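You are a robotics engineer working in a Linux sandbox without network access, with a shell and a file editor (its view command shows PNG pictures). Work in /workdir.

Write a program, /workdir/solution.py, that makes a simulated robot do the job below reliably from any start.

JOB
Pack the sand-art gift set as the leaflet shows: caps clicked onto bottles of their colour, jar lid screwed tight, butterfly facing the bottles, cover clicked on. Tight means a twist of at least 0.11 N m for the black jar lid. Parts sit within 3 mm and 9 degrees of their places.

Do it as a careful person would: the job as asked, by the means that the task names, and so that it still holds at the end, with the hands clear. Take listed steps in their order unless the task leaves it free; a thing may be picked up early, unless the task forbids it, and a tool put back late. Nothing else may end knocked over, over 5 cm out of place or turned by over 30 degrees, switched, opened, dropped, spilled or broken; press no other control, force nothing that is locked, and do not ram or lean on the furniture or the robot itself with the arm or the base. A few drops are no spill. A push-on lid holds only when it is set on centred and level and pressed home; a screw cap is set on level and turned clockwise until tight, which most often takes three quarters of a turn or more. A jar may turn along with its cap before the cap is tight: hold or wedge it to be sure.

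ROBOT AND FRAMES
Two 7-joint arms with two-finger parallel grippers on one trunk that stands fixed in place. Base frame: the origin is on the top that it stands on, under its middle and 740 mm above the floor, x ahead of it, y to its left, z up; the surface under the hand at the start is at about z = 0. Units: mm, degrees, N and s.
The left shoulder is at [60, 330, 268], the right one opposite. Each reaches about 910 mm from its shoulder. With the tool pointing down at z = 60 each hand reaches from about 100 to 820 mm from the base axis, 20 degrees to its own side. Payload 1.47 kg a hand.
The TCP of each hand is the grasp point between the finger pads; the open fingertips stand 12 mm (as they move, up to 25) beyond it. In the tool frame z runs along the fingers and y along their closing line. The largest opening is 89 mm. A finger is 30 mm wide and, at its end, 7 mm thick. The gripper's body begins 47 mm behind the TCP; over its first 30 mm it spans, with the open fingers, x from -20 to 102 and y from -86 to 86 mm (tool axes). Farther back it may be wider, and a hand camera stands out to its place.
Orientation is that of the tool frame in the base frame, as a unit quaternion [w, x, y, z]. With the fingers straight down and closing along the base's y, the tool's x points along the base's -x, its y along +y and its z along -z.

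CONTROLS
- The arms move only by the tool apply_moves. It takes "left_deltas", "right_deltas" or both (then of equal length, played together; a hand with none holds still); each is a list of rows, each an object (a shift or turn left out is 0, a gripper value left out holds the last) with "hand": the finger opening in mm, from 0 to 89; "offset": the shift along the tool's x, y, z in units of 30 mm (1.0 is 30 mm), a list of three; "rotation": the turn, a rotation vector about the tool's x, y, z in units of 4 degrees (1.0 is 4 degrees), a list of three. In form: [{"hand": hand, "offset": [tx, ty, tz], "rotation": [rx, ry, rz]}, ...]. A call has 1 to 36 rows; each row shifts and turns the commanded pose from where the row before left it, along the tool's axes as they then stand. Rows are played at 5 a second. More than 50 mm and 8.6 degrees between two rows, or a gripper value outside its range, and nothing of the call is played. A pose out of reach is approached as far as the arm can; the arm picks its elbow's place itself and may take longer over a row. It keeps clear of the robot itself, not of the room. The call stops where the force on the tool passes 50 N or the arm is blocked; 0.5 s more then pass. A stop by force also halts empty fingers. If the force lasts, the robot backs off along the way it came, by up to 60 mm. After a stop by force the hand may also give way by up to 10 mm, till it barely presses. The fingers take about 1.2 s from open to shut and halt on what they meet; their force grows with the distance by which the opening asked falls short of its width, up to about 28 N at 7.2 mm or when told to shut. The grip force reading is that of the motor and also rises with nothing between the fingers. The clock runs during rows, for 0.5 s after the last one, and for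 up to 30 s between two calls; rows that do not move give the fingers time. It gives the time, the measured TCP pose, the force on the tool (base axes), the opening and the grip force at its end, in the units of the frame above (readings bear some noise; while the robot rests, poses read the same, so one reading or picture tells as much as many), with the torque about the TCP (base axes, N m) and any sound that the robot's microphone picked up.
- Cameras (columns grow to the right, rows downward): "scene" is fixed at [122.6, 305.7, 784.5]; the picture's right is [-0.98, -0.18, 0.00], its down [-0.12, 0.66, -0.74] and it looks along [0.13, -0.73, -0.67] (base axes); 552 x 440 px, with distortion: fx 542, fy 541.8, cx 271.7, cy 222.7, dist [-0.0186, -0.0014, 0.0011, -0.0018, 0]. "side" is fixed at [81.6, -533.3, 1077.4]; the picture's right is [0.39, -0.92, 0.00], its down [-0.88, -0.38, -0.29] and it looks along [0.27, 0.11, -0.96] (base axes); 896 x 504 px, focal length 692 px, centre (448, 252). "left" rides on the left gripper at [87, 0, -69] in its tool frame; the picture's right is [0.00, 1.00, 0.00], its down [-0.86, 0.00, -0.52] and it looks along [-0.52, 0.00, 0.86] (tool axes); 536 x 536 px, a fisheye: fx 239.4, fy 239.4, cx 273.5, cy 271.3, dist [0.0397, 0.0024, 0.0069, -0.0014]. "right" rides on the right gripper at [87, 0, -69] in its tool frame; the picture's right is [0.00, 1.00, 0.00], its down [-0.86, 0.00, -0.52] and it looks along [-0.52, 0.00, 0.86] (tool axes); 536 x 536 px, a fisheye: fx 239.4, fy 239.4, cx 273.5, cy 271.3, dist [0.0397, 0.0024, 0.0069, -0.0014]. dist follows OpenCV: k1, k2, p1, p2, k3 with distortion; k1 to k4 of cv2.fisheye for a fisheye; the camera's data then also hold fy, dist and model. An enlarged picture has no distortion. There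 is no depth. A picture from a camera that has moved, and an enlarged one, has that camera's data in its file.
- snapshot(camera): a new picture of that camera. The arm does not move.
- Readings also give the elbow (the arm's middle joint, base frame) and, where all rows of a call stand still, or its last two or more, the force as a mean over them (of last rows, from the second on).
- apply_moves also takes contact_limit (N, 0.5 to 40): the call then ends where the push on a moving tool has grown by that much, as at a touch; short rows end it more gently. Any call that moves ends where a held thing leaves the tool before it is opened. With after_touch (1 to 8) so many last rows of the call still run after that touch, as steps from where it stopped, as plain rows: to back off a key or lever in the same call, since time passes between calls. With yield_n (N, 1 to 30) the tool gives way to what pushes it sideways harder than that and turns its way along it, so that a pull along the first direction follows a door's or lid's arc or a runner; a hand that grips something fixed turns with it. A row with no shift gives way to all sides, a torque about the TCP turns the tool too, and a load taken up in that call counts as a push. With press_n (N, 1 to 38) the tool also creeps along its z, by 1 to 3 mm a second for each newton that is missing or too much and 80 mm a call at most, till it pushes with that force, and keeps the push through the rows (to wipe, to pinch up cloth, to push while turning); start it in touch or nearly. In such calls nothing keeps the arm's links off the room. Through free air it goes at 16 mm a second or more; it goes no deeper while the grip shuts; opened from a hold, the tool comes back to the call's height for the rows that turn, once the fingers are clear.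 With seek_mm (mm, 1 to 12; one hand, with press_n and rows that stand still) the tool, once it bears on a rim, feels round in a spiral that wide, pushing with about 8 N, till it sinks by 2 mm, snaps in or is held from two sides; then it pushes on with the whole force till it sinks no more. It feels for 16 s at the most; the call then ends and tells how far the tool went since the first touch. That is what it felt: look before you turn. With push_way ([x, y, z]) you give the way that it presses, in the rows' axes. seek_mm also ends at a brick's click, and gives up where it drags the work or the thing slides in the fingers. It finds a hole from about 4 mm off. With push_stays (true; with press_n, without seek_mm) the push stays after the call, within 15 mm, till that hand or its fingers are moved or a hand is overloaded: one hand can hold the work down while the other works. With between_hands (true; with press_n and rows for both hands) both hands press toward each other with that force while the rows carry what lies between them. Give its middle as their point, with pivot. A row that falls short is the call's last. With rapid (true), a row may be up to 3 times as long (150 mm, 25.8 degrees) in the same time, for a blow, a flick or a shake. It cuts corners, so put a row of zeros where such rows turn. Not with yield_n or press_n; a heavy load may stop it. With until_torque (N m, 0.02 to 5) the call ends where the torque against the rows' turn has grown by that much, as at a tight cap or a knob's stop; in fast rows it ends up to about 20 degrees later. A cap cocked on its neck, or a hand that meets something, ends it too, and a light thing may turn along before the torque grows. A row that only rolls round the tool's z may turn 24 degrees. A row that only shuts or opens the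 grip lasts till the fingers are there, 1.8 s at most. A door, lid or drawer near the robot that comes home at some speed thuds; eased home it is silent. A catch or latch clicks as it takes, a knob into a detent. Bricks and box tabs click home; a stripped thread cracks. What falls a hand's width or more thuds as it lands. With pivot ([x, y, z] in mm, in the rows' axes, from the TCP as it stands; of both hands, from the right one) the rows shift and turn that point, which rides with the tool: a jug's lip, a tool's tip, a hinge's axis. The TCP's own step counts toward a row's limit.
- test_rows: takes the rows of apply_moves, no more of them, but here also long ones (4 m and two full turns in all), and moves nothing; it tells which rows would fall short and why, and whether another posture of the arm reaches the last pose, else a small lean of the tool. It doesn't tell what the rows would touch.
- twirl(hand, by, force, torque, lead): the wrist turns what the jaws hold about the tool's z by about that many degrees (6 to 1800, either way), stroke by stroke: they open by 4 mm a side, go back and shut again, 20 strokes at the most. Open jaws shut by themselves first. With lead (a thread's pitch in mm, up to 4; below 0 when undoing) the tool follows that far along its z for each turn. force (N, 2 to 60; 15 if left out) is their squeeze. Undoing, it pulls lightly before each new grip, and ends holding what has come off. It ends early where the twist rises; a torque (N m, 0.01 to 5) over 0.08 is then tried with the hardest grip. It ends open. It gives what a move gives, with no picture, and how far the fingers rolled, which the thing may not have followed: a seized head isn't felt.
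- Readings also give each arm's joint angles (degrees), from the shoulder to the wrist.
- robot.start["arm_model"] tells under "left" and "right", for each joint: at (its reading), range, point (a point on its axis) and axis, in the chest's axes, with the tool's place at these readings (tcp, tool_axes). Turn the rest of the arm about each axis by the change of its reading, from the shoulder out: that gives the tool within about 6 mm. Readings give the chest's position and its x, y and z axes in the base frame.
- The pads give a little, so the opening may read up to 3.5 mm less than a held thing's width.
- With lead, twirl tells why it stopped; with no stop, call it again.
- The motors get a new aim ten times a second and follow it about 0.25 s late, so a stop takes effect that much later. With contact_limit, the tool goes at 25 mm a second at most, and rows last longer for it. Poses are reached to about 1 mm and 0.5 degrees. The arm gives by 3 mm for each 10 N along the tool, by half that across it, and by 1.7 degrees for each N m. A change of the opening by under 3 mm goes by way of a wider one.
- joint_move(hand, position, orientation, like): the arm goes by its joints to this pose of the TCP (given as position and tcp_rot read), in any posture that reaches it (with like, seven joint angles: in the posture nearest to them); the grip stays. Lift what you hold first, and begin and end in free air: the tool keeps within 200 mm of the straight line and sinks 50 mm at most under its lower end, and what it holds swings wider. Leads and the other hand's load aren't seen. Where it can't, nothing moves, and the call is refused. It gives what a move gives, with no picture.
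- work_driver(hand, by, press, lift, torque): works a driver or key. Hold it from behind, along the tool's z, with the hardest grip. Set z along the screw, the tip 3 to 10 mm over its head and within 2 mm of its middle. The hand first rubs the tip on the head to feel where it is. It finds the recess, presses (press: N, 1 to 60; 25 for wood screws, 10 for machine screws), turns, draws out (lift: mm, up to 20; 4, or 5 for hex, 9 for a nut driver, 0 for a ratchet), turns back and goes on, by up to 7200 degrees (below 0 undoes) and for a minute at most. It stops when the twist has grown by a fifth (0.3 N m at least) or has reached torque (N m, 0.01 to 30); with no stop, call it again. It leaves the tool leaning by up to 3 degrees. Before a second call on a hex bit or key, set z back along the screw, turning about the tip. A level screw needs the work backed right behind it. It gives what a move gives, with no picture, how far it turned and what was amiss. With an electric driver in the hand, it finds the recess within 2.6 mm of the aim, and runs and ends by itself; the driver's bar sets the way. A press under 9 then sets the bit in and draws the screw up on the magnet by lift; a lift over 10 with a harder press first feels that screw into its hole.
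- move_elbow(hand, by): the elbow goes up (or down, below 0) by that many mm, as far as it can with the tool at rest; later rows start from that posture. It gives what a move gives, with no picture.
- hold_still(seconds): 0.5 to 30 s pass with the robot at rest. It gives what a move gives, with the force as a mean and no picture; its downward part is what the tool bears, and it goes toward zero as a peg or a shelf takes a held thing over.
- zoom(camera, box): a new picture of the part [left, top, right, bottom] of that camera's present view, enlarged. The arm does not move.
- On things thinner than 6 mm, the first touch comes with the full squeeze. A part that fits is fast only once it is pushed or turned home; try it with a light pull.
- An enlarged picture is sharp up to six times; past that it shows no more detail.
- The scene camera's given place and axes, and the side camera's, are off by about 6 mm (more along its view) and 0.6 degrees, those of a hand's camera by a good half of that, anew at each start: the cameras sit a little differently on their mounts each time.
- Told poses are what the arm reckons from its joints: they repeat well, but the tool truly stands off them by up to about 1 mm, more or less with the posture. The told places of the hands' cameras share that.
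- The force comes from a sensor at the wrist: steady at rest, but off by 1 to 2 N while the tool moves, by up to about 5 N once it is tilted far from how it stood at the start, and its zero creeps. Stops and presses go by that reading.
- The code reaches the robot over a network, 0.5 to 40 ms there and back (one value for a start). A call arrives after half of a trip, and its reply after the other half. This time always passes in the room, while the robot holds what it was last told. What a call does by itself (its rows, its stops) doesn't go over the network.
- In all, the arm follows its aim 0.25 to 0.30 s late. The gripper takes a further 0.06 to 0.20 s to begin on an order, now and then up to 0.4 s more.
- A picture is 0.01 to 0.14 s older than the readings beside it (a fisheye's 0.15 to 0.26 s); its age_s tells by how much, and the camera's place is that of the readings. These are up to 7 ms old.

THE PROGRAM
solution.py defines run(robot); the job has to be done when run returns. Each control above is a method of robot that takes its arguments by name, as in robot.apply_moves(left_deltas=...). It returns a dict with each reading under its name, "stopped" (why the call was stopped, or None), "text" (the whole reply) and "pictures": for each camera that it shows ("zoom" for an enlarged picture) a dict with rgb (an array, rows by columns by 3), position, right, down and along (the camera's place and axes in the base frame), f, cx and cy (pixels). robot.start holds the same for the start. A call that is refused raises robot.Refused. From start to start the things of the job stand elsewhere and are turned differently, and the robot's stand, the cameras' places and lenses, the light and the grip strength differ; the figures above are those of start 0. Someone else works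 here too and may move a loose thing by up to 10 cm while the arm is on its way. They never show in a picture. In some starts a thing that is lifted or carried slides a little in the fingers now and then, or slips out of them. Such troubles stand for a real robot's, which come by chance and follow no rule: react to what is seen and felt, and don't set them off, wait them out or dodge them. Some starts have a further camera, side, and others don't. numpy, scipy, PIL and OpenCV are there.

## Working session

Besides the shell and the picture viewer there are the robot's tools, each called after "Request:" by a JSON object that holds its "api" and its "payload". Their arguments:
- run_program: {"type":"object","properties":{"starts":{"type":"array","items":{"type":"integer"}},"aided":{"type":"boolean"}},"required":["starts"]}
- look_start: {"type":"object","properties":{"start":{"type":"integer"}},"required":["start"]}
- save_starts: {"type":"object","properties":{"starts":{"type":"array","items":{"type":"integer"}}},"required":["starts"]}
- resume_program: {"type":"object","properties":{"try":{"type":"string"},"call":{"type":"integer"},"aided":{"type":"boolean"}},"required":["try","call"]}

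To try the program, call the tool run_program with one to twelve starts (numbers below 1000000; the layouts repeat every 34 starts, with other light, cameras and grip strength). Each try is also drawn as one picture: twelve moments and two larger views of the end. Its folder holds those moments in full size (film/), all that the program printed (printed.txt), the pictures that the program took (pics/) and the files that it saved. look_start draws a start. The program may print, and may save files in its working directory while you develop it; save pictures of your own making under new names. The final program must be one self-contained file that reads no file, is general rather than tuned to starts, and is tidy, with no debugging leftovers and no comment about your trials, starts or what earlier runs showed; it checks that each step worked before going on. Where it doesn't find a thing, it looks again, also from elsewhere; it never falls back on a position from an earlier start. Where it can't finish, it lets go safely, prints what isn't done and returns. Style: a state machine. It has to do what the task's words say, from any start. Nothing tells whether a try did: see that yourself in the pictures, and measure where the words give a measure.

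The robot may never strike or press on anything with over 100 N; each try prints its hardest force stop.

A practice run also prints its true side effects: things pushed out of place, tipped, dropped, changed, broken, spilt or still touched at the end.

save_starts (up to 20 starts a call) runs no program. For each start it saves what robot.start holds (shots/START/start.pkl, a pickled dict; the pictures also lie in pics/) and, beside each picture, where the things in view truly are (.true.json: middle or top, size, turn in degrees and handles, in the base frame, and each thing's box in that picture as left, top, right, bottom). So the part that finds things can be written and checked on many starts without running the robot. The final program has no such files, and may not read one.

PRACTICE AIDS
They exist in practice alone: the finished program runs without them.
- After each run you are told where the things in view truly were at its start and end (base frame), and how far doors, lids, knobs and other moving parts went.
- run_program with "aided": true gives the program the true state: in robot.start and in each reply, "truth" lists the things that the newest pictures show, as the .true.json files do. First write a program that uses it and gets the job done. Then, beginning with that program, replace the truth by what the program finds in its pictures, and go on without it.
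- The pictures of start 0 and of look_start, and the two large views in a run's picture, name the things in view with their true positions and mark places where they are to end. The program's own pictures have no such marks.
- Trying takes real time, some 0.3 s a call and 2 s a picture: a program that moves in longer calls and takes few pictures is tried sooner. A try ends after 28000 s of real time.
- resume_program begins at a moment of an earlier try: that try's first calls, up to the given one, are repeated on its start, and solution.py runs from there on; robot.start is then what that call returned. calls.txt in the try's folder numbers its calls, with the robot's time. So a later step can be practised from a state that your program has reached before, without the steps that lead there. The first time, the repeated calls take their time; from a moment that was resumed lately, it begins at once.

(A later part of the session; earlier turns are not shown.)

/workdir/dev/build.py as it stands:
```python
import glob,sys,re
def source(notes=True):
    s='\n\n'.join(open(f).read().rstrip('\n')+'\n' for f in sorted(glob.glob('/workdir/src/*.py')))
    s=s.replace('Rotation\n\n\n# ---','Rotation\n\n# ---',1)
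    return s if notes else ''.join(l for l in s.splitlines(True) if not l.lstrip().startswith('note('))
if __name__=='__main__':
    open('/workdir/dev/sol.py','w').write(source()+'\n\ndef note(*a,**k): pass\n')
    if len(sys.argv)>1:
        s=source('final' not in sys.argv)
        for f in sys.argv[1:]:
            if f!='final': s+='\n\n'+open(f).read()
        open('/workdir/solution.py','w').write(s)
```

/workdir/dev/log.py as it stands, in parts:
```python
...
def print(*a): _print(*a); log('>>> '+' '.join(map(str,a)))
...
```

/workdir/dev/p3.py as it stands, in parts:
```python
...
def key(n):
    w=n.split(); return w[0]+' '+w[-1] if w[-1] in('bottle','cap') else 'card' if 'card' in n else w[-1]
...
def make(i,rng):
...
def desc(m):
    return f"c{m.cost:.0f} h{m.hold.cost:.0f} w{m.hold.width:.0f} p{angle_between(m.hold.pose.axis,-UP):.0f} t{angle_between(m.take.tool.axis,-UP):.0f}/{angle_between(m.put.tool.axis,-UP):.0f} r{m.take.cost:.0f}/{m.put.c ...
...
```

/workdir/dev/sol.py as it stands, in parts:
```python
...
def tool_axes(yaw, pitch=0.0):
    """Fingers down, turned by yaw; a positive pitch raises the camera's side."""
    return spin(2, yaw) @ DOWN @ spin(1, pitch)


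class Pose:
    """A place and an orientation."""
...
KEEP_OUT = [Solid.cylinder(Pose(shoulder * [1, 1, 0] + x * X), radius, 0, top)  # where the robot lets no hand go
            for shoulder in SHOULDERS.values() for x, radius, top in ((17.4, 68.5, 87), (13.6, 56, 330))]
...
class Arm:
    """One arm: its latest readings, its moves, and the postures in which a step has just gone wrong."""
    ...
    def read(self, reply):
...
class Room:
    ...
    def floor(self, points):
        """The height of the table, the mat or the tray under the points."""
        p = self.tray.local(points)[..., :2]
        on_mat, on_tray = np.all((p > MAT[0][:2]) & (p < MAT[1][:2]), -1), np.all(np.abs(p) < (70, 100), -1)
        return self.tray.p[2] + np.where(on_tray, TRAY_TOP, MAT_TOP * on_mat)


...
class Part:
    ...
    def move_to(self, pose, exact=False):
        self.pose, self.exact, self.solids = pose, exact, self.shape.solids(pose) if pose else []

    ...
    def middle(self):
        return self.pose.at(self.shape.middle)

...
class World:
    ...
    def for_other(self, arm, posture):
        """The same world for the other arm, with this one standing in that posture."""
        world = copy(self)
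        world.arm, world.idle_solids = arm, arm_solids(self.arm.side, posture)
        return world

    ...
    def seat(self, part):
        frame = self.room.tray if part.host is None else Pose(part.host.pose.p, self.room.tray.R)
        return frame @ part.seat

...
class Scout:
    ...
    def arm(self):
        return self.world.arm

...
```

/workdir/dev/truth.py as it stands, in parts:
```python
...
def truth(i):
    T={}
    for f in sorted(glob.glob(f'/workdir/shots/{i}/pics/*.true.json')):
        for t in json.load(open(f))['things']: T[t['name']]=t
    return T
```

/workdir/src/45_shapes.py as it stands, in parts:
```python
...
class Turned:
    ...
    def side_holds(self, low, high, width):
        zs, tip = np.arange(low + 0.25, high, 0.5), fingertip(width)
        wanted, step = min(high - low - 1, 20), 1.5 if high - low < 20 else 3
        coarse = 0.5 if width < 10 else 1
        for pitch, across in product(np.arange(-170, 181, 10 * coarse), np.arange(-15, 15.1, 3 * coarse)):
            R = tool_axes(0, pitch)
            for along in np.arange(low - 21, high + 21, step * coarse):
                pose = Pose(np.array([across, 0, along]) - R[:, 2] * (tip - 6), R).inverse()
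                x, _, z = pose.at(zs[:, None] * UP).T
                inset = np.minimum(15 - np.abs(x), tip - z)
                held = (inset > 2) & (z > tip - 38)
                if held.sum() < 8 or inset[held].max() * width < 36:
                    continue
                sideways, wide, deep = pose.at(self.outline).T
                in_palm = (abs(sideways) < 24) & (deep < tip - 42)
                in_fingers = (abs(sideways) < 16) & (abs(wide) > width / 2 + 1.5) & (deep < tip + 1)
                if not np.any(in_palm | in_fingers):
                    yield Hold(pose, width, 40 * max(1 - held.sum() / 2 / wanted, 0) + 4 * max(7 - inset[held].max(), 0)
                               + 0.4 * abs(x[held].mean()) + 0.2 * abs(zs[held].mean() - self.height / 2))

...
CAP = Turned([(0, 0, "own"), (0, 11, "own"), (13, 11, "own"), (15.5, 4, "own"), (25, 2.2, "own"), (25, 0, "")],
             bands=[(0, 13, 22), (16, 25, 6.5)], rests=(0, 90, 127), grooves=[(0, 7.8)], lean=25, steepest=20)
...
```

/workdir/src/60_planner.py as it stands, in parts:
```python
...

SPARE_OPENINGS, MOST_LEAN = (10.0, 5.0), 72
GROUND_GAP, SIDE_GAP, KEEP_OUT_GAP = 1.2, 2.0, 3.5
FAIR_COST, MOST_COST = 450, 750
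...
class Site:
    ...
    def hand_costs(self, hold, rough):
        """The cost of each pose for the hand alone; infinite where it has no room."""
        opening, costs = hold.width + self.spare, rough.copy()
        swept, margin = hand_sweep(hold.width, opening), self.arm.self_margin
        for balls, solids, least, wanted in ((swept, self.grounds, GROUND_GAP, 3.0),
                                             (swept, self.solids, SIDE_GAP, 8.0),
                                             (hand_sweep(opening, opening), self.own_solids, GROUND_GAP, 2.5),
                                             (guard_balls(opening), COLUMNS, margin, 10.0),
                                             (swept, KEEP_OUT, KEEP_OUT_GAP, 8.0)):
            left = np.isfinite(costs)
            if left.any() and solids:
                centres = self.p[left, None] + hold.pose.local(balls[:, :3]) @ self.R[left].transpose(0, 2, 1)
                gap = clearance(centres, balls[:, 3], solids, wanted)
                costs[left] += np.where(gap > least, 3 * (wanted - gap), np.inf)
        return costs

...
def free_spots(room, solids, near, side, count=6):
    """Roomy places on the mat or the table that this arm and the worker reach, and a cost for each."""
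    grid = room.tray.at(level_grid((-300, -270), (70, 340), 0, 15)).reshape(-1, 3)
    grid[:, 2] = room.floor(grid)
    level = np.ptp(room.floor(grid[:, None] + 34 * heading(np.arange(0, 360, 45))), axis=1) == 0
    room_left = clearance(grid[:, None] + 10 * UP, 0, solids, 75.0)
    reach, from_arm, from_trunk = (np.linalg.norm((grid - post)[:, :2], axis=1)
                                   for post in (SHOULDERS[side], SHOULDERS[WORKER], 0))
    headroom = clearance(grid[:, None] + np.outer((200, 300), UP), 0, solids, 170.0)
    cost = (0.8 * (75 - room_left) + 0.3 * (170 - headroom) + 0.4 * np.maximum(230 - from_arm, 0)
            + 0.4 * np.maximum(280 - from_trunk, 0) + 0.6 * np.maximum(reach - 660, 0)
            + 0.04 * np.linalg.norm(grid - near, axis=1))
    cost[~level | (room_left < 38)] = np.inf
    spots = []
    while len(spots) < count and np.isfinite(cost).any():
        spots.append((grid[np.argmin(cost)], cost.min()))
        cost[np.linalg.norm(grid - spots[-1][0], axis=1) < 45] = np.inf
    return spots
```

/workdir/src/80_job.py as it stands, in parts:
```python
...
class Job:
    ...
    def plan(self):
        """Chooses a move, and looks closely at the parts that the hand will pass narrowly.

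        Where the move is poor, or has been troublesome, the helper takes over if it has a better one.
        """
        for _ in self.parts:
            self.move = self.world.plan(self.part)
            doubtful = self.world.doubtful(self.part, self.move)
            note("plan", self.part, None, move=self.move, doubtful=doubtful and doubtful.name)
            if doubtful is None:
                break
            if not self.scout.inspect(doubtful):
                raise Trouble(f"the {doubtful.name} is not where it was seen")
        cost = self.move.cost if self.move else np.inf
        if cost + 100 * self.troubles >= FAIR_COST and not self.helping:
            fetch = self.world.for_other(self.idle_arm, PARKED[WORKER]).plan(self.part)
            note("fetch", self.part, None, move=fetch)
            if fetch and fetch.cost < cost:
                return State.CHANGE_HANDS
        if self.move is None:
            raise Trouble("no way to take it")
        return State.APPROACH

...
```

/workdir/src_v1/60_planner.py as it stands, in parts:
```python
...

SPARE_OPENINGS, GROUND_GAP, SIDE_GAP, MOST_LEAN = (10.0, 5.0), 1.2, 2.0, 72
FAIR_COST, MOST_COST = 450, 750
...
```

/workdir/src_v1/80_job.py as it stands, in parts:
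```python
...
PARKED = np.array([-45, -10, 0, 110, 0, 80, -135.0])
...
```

```bash
cd /workdir; python3 - <<'E'
p='src/60_planner.py'; s=open(p).read()
s=s.replace('SPARE_OPENINGS, MOST_LEAN = (10.0, 5.0), 72\nGROUND_GAP, SIDE_GAP, KEEP_OUT_GAP = 1.2, 2.0, 3.5','SPARE_OPENINGS, GROUND_GAP, SIDE_GAP, MOST_LEAN = (10.0, 5.0), 1.2, 2.0, 72')
s=s.replace('(swept, KEEP_OUT, KEEP_OUT_GAP, 8.0)','(swept, KEEP_OUT, min(margin + 2.5, 3.5), 8.0)')
s=s.replace('cost[~level | (room_left < 38)] = np.inf','cost[~level | (room_left < 38) | (from_trunk < 220)] = np.inf')
open(p,'w').write(s)
p='src/80_job.py'; s=open(p).read()
s=s.replace('if cost + 100 * self.troubles >= FAIR_COST and not self.helping:','if cost + 100 * self.troubles >= FAIR_COST and isinstance(self.part.shape, Turned) and not self.helping:')
open(p,'w').write(s)
p='src/45_shapes.py'; s=open(p).read()
s=s.replace('''        coarse = 0.5 if width < 10 else 1
        for pitch, across in product(np.arange(-170, 181, 10 * coarse), np.arange(-15, 15.1, 3 * coarse)):
            R = tool_axes(0, pitch)
            for along in np.arange(low - 21, high + 21, step * coarse):''','''        grain = 0.5 if width < 10 else 1  # a thin band leaves few holds, so it is searched more finely
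        for pitch, across in product(np.arange(-170, 181, 10 * grain), np.arange(-15, 15.1, 3 * grain)):
            R = tool_axes(0, pitch)
            for along in np.arange(low - 21, high + 21, step * grain):''',1)
open(p,'w').write(s)
E
python3 dev/build.py; cd dev; cat > t48.py <<'E'
from p3 import *
from multiprocessing import Pool
def f(a):
    i,name=a
    rng=np.random.default_rng(i); W,rb=make(i,rng); W.unknown=[]; L=Arm(rb,'left')
    for p in W.parts:
        if p.name==name: break
        p.move_to(W.seat(p)); p.packed=True
    t=time.time(); m=W.plan(p); s=f'{i} {name} {p.middle.round()} tilt{p.pose.tilt:.0f} right: {m and (desc(m),m.seats,W.arm.self_margin)} {time.time()-t:.0f}s'
    if not m or m.cost>=FAIR_COST:
        H=W.for_other(L,PARKED['right']); n=H.plan(p); s+=f'\n      left: {n and (desc(n),n.put.part.p.round(),L.self_margin)}'
        if n and (not m or n.cost<m.cost):
            p.move_to(n.put.part if n.put.part.tilt>45 else Pose([*n.put.part.p[:2],W.room.floor(n.put.part.p)])); p.staged=True
            m=W.plan(p); s+=f' then {m and (desc(m),m.seats)}'
    return s
if __name__=='__main__':
    todo=[]
    for i in range(34):
        for n,t in truth(i).items():
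            d=np.hypot(t['centre'][0]-60,t['centre'][1]+330)
            if d<128: todo.append((d,i,key(n)))
    todo.sort(); print([(round(d),i,n) for d,i,n in todo],flush=True)
    CAP.holds
    with Pool(2) as P:
        for s in P.imap(f,[(i,n) for d,i,n in todo]): print(s,flush=True)
E
timeout 150 python3 t48.py
```

```text
[(98, 14, 'blue cap'), (103, 28, 'yellow bottle'), (107, 9, 'jar'), (115, 4, 'green bottle'), (115, 24, 'lid'), (116, 19, 'blue bottle'), (119, 29, 'lid'), (119, 28, 'pink cap'), (119, 8, 'yellow cap'), (120, 26, 'pink cap'), (120, 19, 'lid'), (123, 11, 'jar'), (123, 23, 'blue cap'), (123, 1, 'lid'), (125, 32, 'tube'), (125, 29, 'yellow cap'), (126, 28, 'blue cap')]
14 blue cap [ 140. -274.   12.] tilt0 right: ('c667 h145 w6 p15 t15/15 r472/6', False, 2.0) 11s
      left: ('c294 h150 w6 p15 t15/15 r61/38', array([ 276., -392.,   12.]), 2.0) then ('c48 h18 w22 p10 t10/10 r9/8', True)
28 yellow bottle [ 163. -339.   14.] tilt90 right: ('c96 h9 w28 p110 t20/20 r47/22', False, 5.0) 4s
9 jar [ 167. -336.   21.] tilt0 right: ('c131 h29 w38 p30 t30/30 r46/12', True, 5.0) 4s
4 green bottle [ 172. -304.   14.] tilt90 right: ('c123 h3 w28 p110 t20/20 r35/39', False, 5.0) 3s
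24 lid [ 146. -253.    6.] tilt0 right: ('c133 h32 w40 p30 t30/30 r50/9', False, 5.0) 2s
19 blue bottle [ 176. -328.   26.] tilt0 right: ('c92 h27 w28 p20 t20/20 r45/14', True, 5.0) 2s
29 lid [ 173. -294.    6.] tilt0 right: ('c105 h27 w40 p30 t30/30 r43/6', False, 5.0) 1s
28 pink cap [ 162. -391.   12.] tilt0 right: ('c104 h24 w22 p20 t20/20 r51/9', True, 5.0) 2s
8 yellow cap [ 179. -334.   12.] tilt0 right: ('c109 h24 w22 p20 t20/20 r54/11', True, 5.0) 1s
26 pink cap [ 174. -367.   12.] tilt0 right: ('c105 h24 w22 p20 t20/20 r52/8', True, 5.0) 1s
19 lid [ 130. -232.    6.] tilt0 right: ('c123 h20 w40 p20 t20/20 r72/9', True, 5.0) 2s
11 jar [ 182. -343.   21.] tilt0 right: ('c104 h23 w38 p20 t20/20 r40/9', True, 5.0) 3s
23 blue cap [ 173. -378.   12.] tilt0 right: ('c107 h24 w22 p20 t20/20 r52/10', True, 5.0) 1s
1 lid [ 153. -249.    6.] tilt0 right: ('c108 h20 w40 p20 t20/20 r59/7', True, 5.0) 1s
32 tube [ 185. -329.   34.] tilt0 right: ('c49 h6 w18 p20 t20/20 r21/7', True, 5.0) 2s
29 yellow cap [ 183. -353.   12.] tilt0 right: ('c93 h24 w22 p20 t20/20 r38/11', True, 5.0) 1s
28 blue cap [ 168. -265.    9.] tilt127 right: ('c145 h44 w22 p90 t46/0 r23/9', False, 5.0) 6s
```

```bash
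cd /workdir; python3 dev/build.py final; python3 -m pyflakes solution.py 2>&1 | head; python3 -c "
import ast,sys
s=open('solution.py').read(); ast.parse(s); print(len(s.splitlines()), max(map(len,s.splitlines())))"; grep -n "note(\|pickle\|open(\|truth" solution.py; diff dev/final_v1.py solution.py
```

```text
python3.13: No module named pyflakes
2156 120
1c1,4
< """Packs the sand-art gift set in the leaflet's order."""
---
> """Packs the sand-art gift set in the leaflet's order.
> 
> The right arm does the work. The left one helps by fetching a part that the right one cannot take well.
> """
2a6,7
> from contextlib import suppress
> from copy import copy
151a157,158
> WORKER, HELPER = "right", "left"
> PARKED = {"left": np.array([-45, -10, 0, 110, 0, 80, -135.0]), "right": np.array([70, 12, -72, 78, 0, 105, 0.0])}
168,170c175,178
< COLUMNS = {side: [Ball(shoulder * [1, 1, 0] + (x, 0, z), radius) for x, z, radius in (  # what the arms stand on
<     (21, 27, 58), (12, 68, 66), (3, 143, 63), (0, 189, 58), (0, 261, 58), (-60, 25, 48))]
<     for side, shoulder in SHOULDERS.items()}
---
> COLUMNS = [Ball(shoulder * [1, 1, 0] + (x, 0, z), radius) for shoulder in SHOULDERS.values()  # what the arms stand on
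>            for x, z, radius in ((21, 27, 58), (12, 68, 66), (3, 143, 63), (0, 189, 58), (0, 261, 58), (-60, 25, 48))]
> KEEP_OUT = [Solid.cylinder(Pose(shoulder * [1, 1, 0] + x * X), radius, 0, top)  # where the robot lets no hand go
>             for shoulder in SHOULDERS.values() for x, radius, top in ((17.4, 68.5, 87), (13.6, 56, 330))]
263a272,279
> def arm_solids(side, q):
>     """Cylinders that cover an arm in this posture."""
>     centres = body_balls(side, q, np.zeros((1, 4)))[0][0]
>     return ([Solid.cylinder(Pose(p), r, -r, r) for p, r in zip(centres[::2], BALL_RADII[::2] + 12)]
>             + [Solid.cylinder(tool_pose(side, q), 112, -170, 30),
>                Solid.cylinder(Pose(SHOULDERS[side]), 64, -SHOULDERS[side][2], 0)])
> 
> 
310c326
< def self_gap(side, arm, hand, radii):
---
> def self_gap(arm, hand, radii):
318c334
<     return np.min([clearance(outer, outer_radii, COLUMNS[side]),
---
>     return np.min([clearance(outer, outer_radii, COLUMNS),
351c367
<                           self_gap(self.side, arm, hand, self.guard[:, 3]) - self.arm.self_margin)
---
>                           self_gap(arm, hand, self.guard[:, 3]) - self.arm.self_margin)
503,509d518
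<     def solids(self):
<         """Cylinders that cover the arm as it stands."""
<         centres = body_balls(self.side, self.q, np.zeros((1, 4)))[0][0]
<         return ([Solid.cylinder(Pose(p), r, -r, r) for p, r in zip(centres[::2], BALL_RADII[::2] + 12)]
<                 + [Solid.cylinder(self.pose, 112, -170, 30),
<                    Solid.cylinder(Pose(SHOULDERS[self.side]), 64, -SHOULDERS[self.side][2], 0)])
< 
738c747,748
<         for pitch, across in product(range(-170, 181, 10), np.arange(-15, 15.1, 3)):
---
>         grain = 0.5 if width < 10 else 1  # a thin band leaves few holds, so it is searched more finely
>         for pitch, across in product(np.arange(-170, 181, 10 * grain), np.arange(-15, 15.1, 3 * grain)):
740c750
<             for along in np.arange(low - 21, high + 21, step):
---
>             for along in np.arange(low - 21, high + 21, step * grain):
1052,1053c1062,1066
< def calibrate(views, tray):
<     """The camera's mounting error, the tray's place and the share of edges found, from views of the tray."""
---
> def fit_mount(views, tray, doubt, solids):
>     """The camera's mounting error, the tray's place and the share of edges found, from views of the tray.
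> 
>     The tray is taken to be within doubt of where it is given, and the solids may hide parts of it.
>     """
1060c1073,1074
<     x, share = fit_edges(views, TrayTop(), place, [5, 5, 8, 0.6, 0.6, 0.6, 20, 20, 0.15, 4], reach=10, rounds=7)
---
>     spread = [5, 5, 8, 0.6, 0.6, 0.6, doubt, doubt, 0.15, doubt / 5]
>     x, share = fit_edges(views, TrayTop(), place, spread, reach=10, rounds=7, solids=solids)
1304c1318,1319
<                                              (guard_balls(opening), COLUMNS[self.arm.side], margin, 10.0)):
---
>                                              (guard_balls(opening), COLUMNS, margin, 10.0),
>                                              (swept, KEEP_OUT, min(margin + 2.5, 3.5), 8.0)):
1370,1371c1385,1386
< def free_spots(room, solids, near, count=6):
<     """Roomy places on the mat or the table, and a cost for each."""
---
> def free_spots(room, solids, near, side, count=6):
>     """Roomy places on the mat or the table that this arm and the worker reach, and a cost for each."""
1376c1391,1392
<     from_arm, from_trunk = (np.linalg.norm((grid - post)[:, :2], axis=1) for post in (SHOULDERS["right"], 0))
---
>     reach, from_arm, from_trunk = (np.linalg.norm((grid - post)[:, :2], axis=1)
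>                                    for post in (SHOULDERS[side], SHOULDERS[WORKER], 0))
1379,1380c1395,1397
<             + 0.4 * np.maximum(280 - from_trunk, 0) + 0.04 * np.linalg.norm(grid - near, axis=1))
<     cost[~level | (room_left < 38)] = np.inf
---
>             + 0.4 * np.maximum(280 - from_trunk, 0) + 0.6 * np.maximum(reach - 660, 0)
>             + 0.04 * np.linalg.norm(grid - near, axis=1))
>     cost[~level | (room_left < 38) | (from_trunk < 220)] = np.inf
1431c1448
<     """The room, the parts and the arms, and the moves that the working arm can make among them."""
---
>     """The room, the parts and the idle arm, and the moves that the other arm can make among them."""
1433,1434c1450,1451
<     def __init__(self, room, parts, arm, idle_arm):
<         self.room, self.parts, self.arm, self.idle_arm = room, parts, arm, idle_arm
---
>     def __init__(self, room, parts, arm, idle_solids):
>         self.room, self.parts, self.arm, self.idle_solids = room, parts, arm, idle_solids
1436a1454,1459
>     def for_other(self, arm, posture):
>         """The same world for the other arm, with this one standing in that posture."""
>         world = copy(self)
>         world.arm, world.idle_solids = arm, arm_solids(self.arm.side, posture)
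>         return world
> 
1440c1463
<         return self.room.furniture + parts + self.unknown + self.idle_arm.solids()
---
>         return self.room.furniture + parts + self.unknown + self.idle_solids
1473c1496
<         for (spot, cost), yaw in product(free_spots(self.room, solids, part.pose.p), range(0, 360, 30)):
---
>         for (spot, cost), yaw in product(free_spots(self.room, solids, part.pose.p, self.arm.side), range(0, 360, 30)):
1489c1512,1513
<         best = best_move(holds, source, self.home(part)) if part.host is None or tilt < 10 else None
---
>         direct = self.arm.side == WORKER and (part.host is None or tilt < 10)
>         best = best_move(holds, source, self.home(part)) if direct else None
1568c1592
<             raise Trouble("no place to look from")
---
>             raise NoWay("no place to look from")
1573,1574c1597,1599
<             try:
<                 self.go_to(self.viewpoint(target, eyes, costs))
---
>             posture = self.viewpoint(target, eyes, costs)
>             with suppress(NoWay):
>                 self.go_to(posture)
1576,1578c1601,1602
<             except NoWay:
<                 self.arm.shunned.append(self.arm.goal)
<         raise Trouble("no way to a place to look from")
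---
>             self.arm.shunned.append(posture)
>         raise NoWay("no way to a place to look from")
1615c1639
<     """Finds the parts with the working arm's camera."""
---
>     """Finds the parts with the camera of the arm that is at work."""
1618c1642,1646
<         self.world, self.arm, self.white, self.surveys = world, world.arm, None, 0
---
>         self.world, self.white, self.surveys = world, None, 0
> 
>     @property
>     def arm(self):
>         return self.world.arm
1625a1654
>         """Views of the tray from those of the lookouts that the arm gets to."""
1628,1629c1657,1661
<             self.go_to_lookout(eye, target)
<             views.append(self.arm.zoom(self.world.room.tray.at(TRAY_TOP * UP), 115))
---
>             with suppress(NoWay):
>                 self.go_to_lookout(eye, target)
>                 views.append(self.arm.zoom(self.world.room.tray.at(TRAY_TOP * UP), 115))
>         if len(views) < 2:
>             raise Trouble("no way to look at the tray")
1631a1664,1675
>     def calibrate(self, tray_known):
>         """Measures how the camera sits on the hand and how it shows colours; also the tray's place, if not known."""
>         views = self.tray_views(TRAY_LOOKOUTS)
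>         tray, doubt = (self.world.room.tray, 1) if tray_known else (spot_tray(views[1])[1], 20)
>         solids = [solid for part in self.world.parts for solid in part.solids]
>         mount_error, tray, share = fit_mount(views, tray, doubt, solids)
>         if share < 0.4:
>             raise Trouble("the tray's holes do not show clearly")
>         self.arm.mount_error = mount_error
>         self.world.room = self.world.room if tray_known else Room(tray)
>         self.white = white_point([self.arm.snapshot()], self.world.room)
> 
1774,1776c1818,1819
< State = Enum("State", "FIND_TRAY CALIBRATE SURVEY CHOOSE AUDIT INSPECT PLAN APPROACH TAKE CARRY SET_DOWN INSERT "
<                       "CLICK RELEASE SCREW CHECK RECOVER FINISH DONE")
< PARKED = np.array([-45, -10, 0, 110, 0, 80, -135.0])
---
> State = Enum("State", "FIND_TRAY CHANGE_HANDS CALIBRATE SURVEY CHOOSE AUDIT INSPECT PLAN APPROACH TAKE CARRY "
>                       "SET_DOWN INSERT CLICK RELEASE SCREW CHECK RECOVER FINISH DONE")
1791c1834
<         self.robot, self.arm, self.idle_arm = robot, Arm(robot, "right"), Arm(robot, "left")
---
>         self.robot, self.arm, self.idle_arm = robot, Arm(robot, HELPER), Arm(robot, WORKER)
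1807a1851,1854
>     @property
>     def helping(self):
>         return self.arm.side == HELPER
> 
1815c1862
<                 self.world = World(Room(tray), self.parts, self.arm, self.idle_arm)
---
>                 self.world = World(Room(tray), self.parts, self.arm, arm_solids(WORKER, self.idle_arm.q))
1817c1864
<                 return State.CALIBRATE
---
>                 return State.CHANGE_HANDS
1819,1821c1866,1868
<                 self.idle_arm.line(self.idle_arm.aim + shift * Y, contact_limit=8)
<                 self.idle_arm.rest()
<                 views = [self.idle_arm.snapshot()]
---
>                 self.arm.line(self.arm.aim + shift * Y, contact_limit=8)
>                 self.arm.rest()
>                 views = [self.arm.snapshot()]
1824a1872,1878
>     def change_hands(self):
>         """Parks the arm that has been at work, and goes on with the other."""
>         self.world.go_to(PARKED[self.arm.side])
>         self.world = self.scout.world = self.world.for_other(self.idle_arm, self.arm.q)
>         self.arm, self.idle_arm = self.idle_arm, self.arm
>         return State.CALIBRATE
> 
1826,1827d1879
<         """Parks the idle arm, and measures the tray's place and how the camera sits on the working hand."""
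<         World(self.world.room, self.parts, self.idle_arm, self.arm).go_to(PARKED)
1829,1834c1881,1883
<         views = self.scout.tray_views(TRAY_LOOKOUTS)
<         mount_error, tray, share = calibrate(views, spot_tray(views[1])[1])
<         if share < 0.4:
<             raise Trouble("the tray's holes do not show clearly")
<         self.arm.mount_error, self.world.room = mount_error, Room(tray)
<         return State.SURVEY
---
>         if self.helping or not self.arm.mount_error.any():
>             self.scout.calibrate(tray_known=self.helping)
>         return State.PLAN if self.helping else State.SURVEY
1837d1885
<         self.arm.grip(0)
1847c1895
<             self.part, self.troubles, self.arm.shunned = part, 0, []
---
>             self.part, self.troubles, self.arm.shunned, self.idle_arm.shunned = part, 0, [], []
1880c1928,1931
<         """Chooses a move, and looks closely at the parts that the hand will pass narrowly."""
---
>         """Chooses a move, and looks closely at the parts that the hand will pass narrowly.
> 
>         Where the move is poor, or has been troublesome, the helper takes over if it has a better one.
>         """
1887a1939,1943
>         cost = self.move.cost if self.move else np.inf
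>         if cost + 100 * self.troubles >= FAIR_COST and isinstance(self.part.shape, Turned) and not self.helping:
>             fetch = self.world.for_other(self.idle_arm, PARKED[WORKER]).plan(self.part)
>             if fetch and fetch.cost < cost:
>                 return State.CHANGE_HANDS
1919c1975
<             raise Trouble("the fingers met something on their way down")
---
>             raise Trouble("the fingers did not get down to it")
2012c2068
<             return State.CHOOSE
---
>             return State.CHANGE_HANDS if self.helping else State.CHOOSE
2087c2143
<         return State.SURVEY if self.arm.mount_error.any() else State.CALIBRATE
---
>         return State.CHANGE_HANDS if self.helping else State.CALIBRATE
```

```bash
cd /workdir; cp solution.py dev/final_v2.py; rm -rf src_v2; cp -r src src_v2
```

```text
(no output)
```

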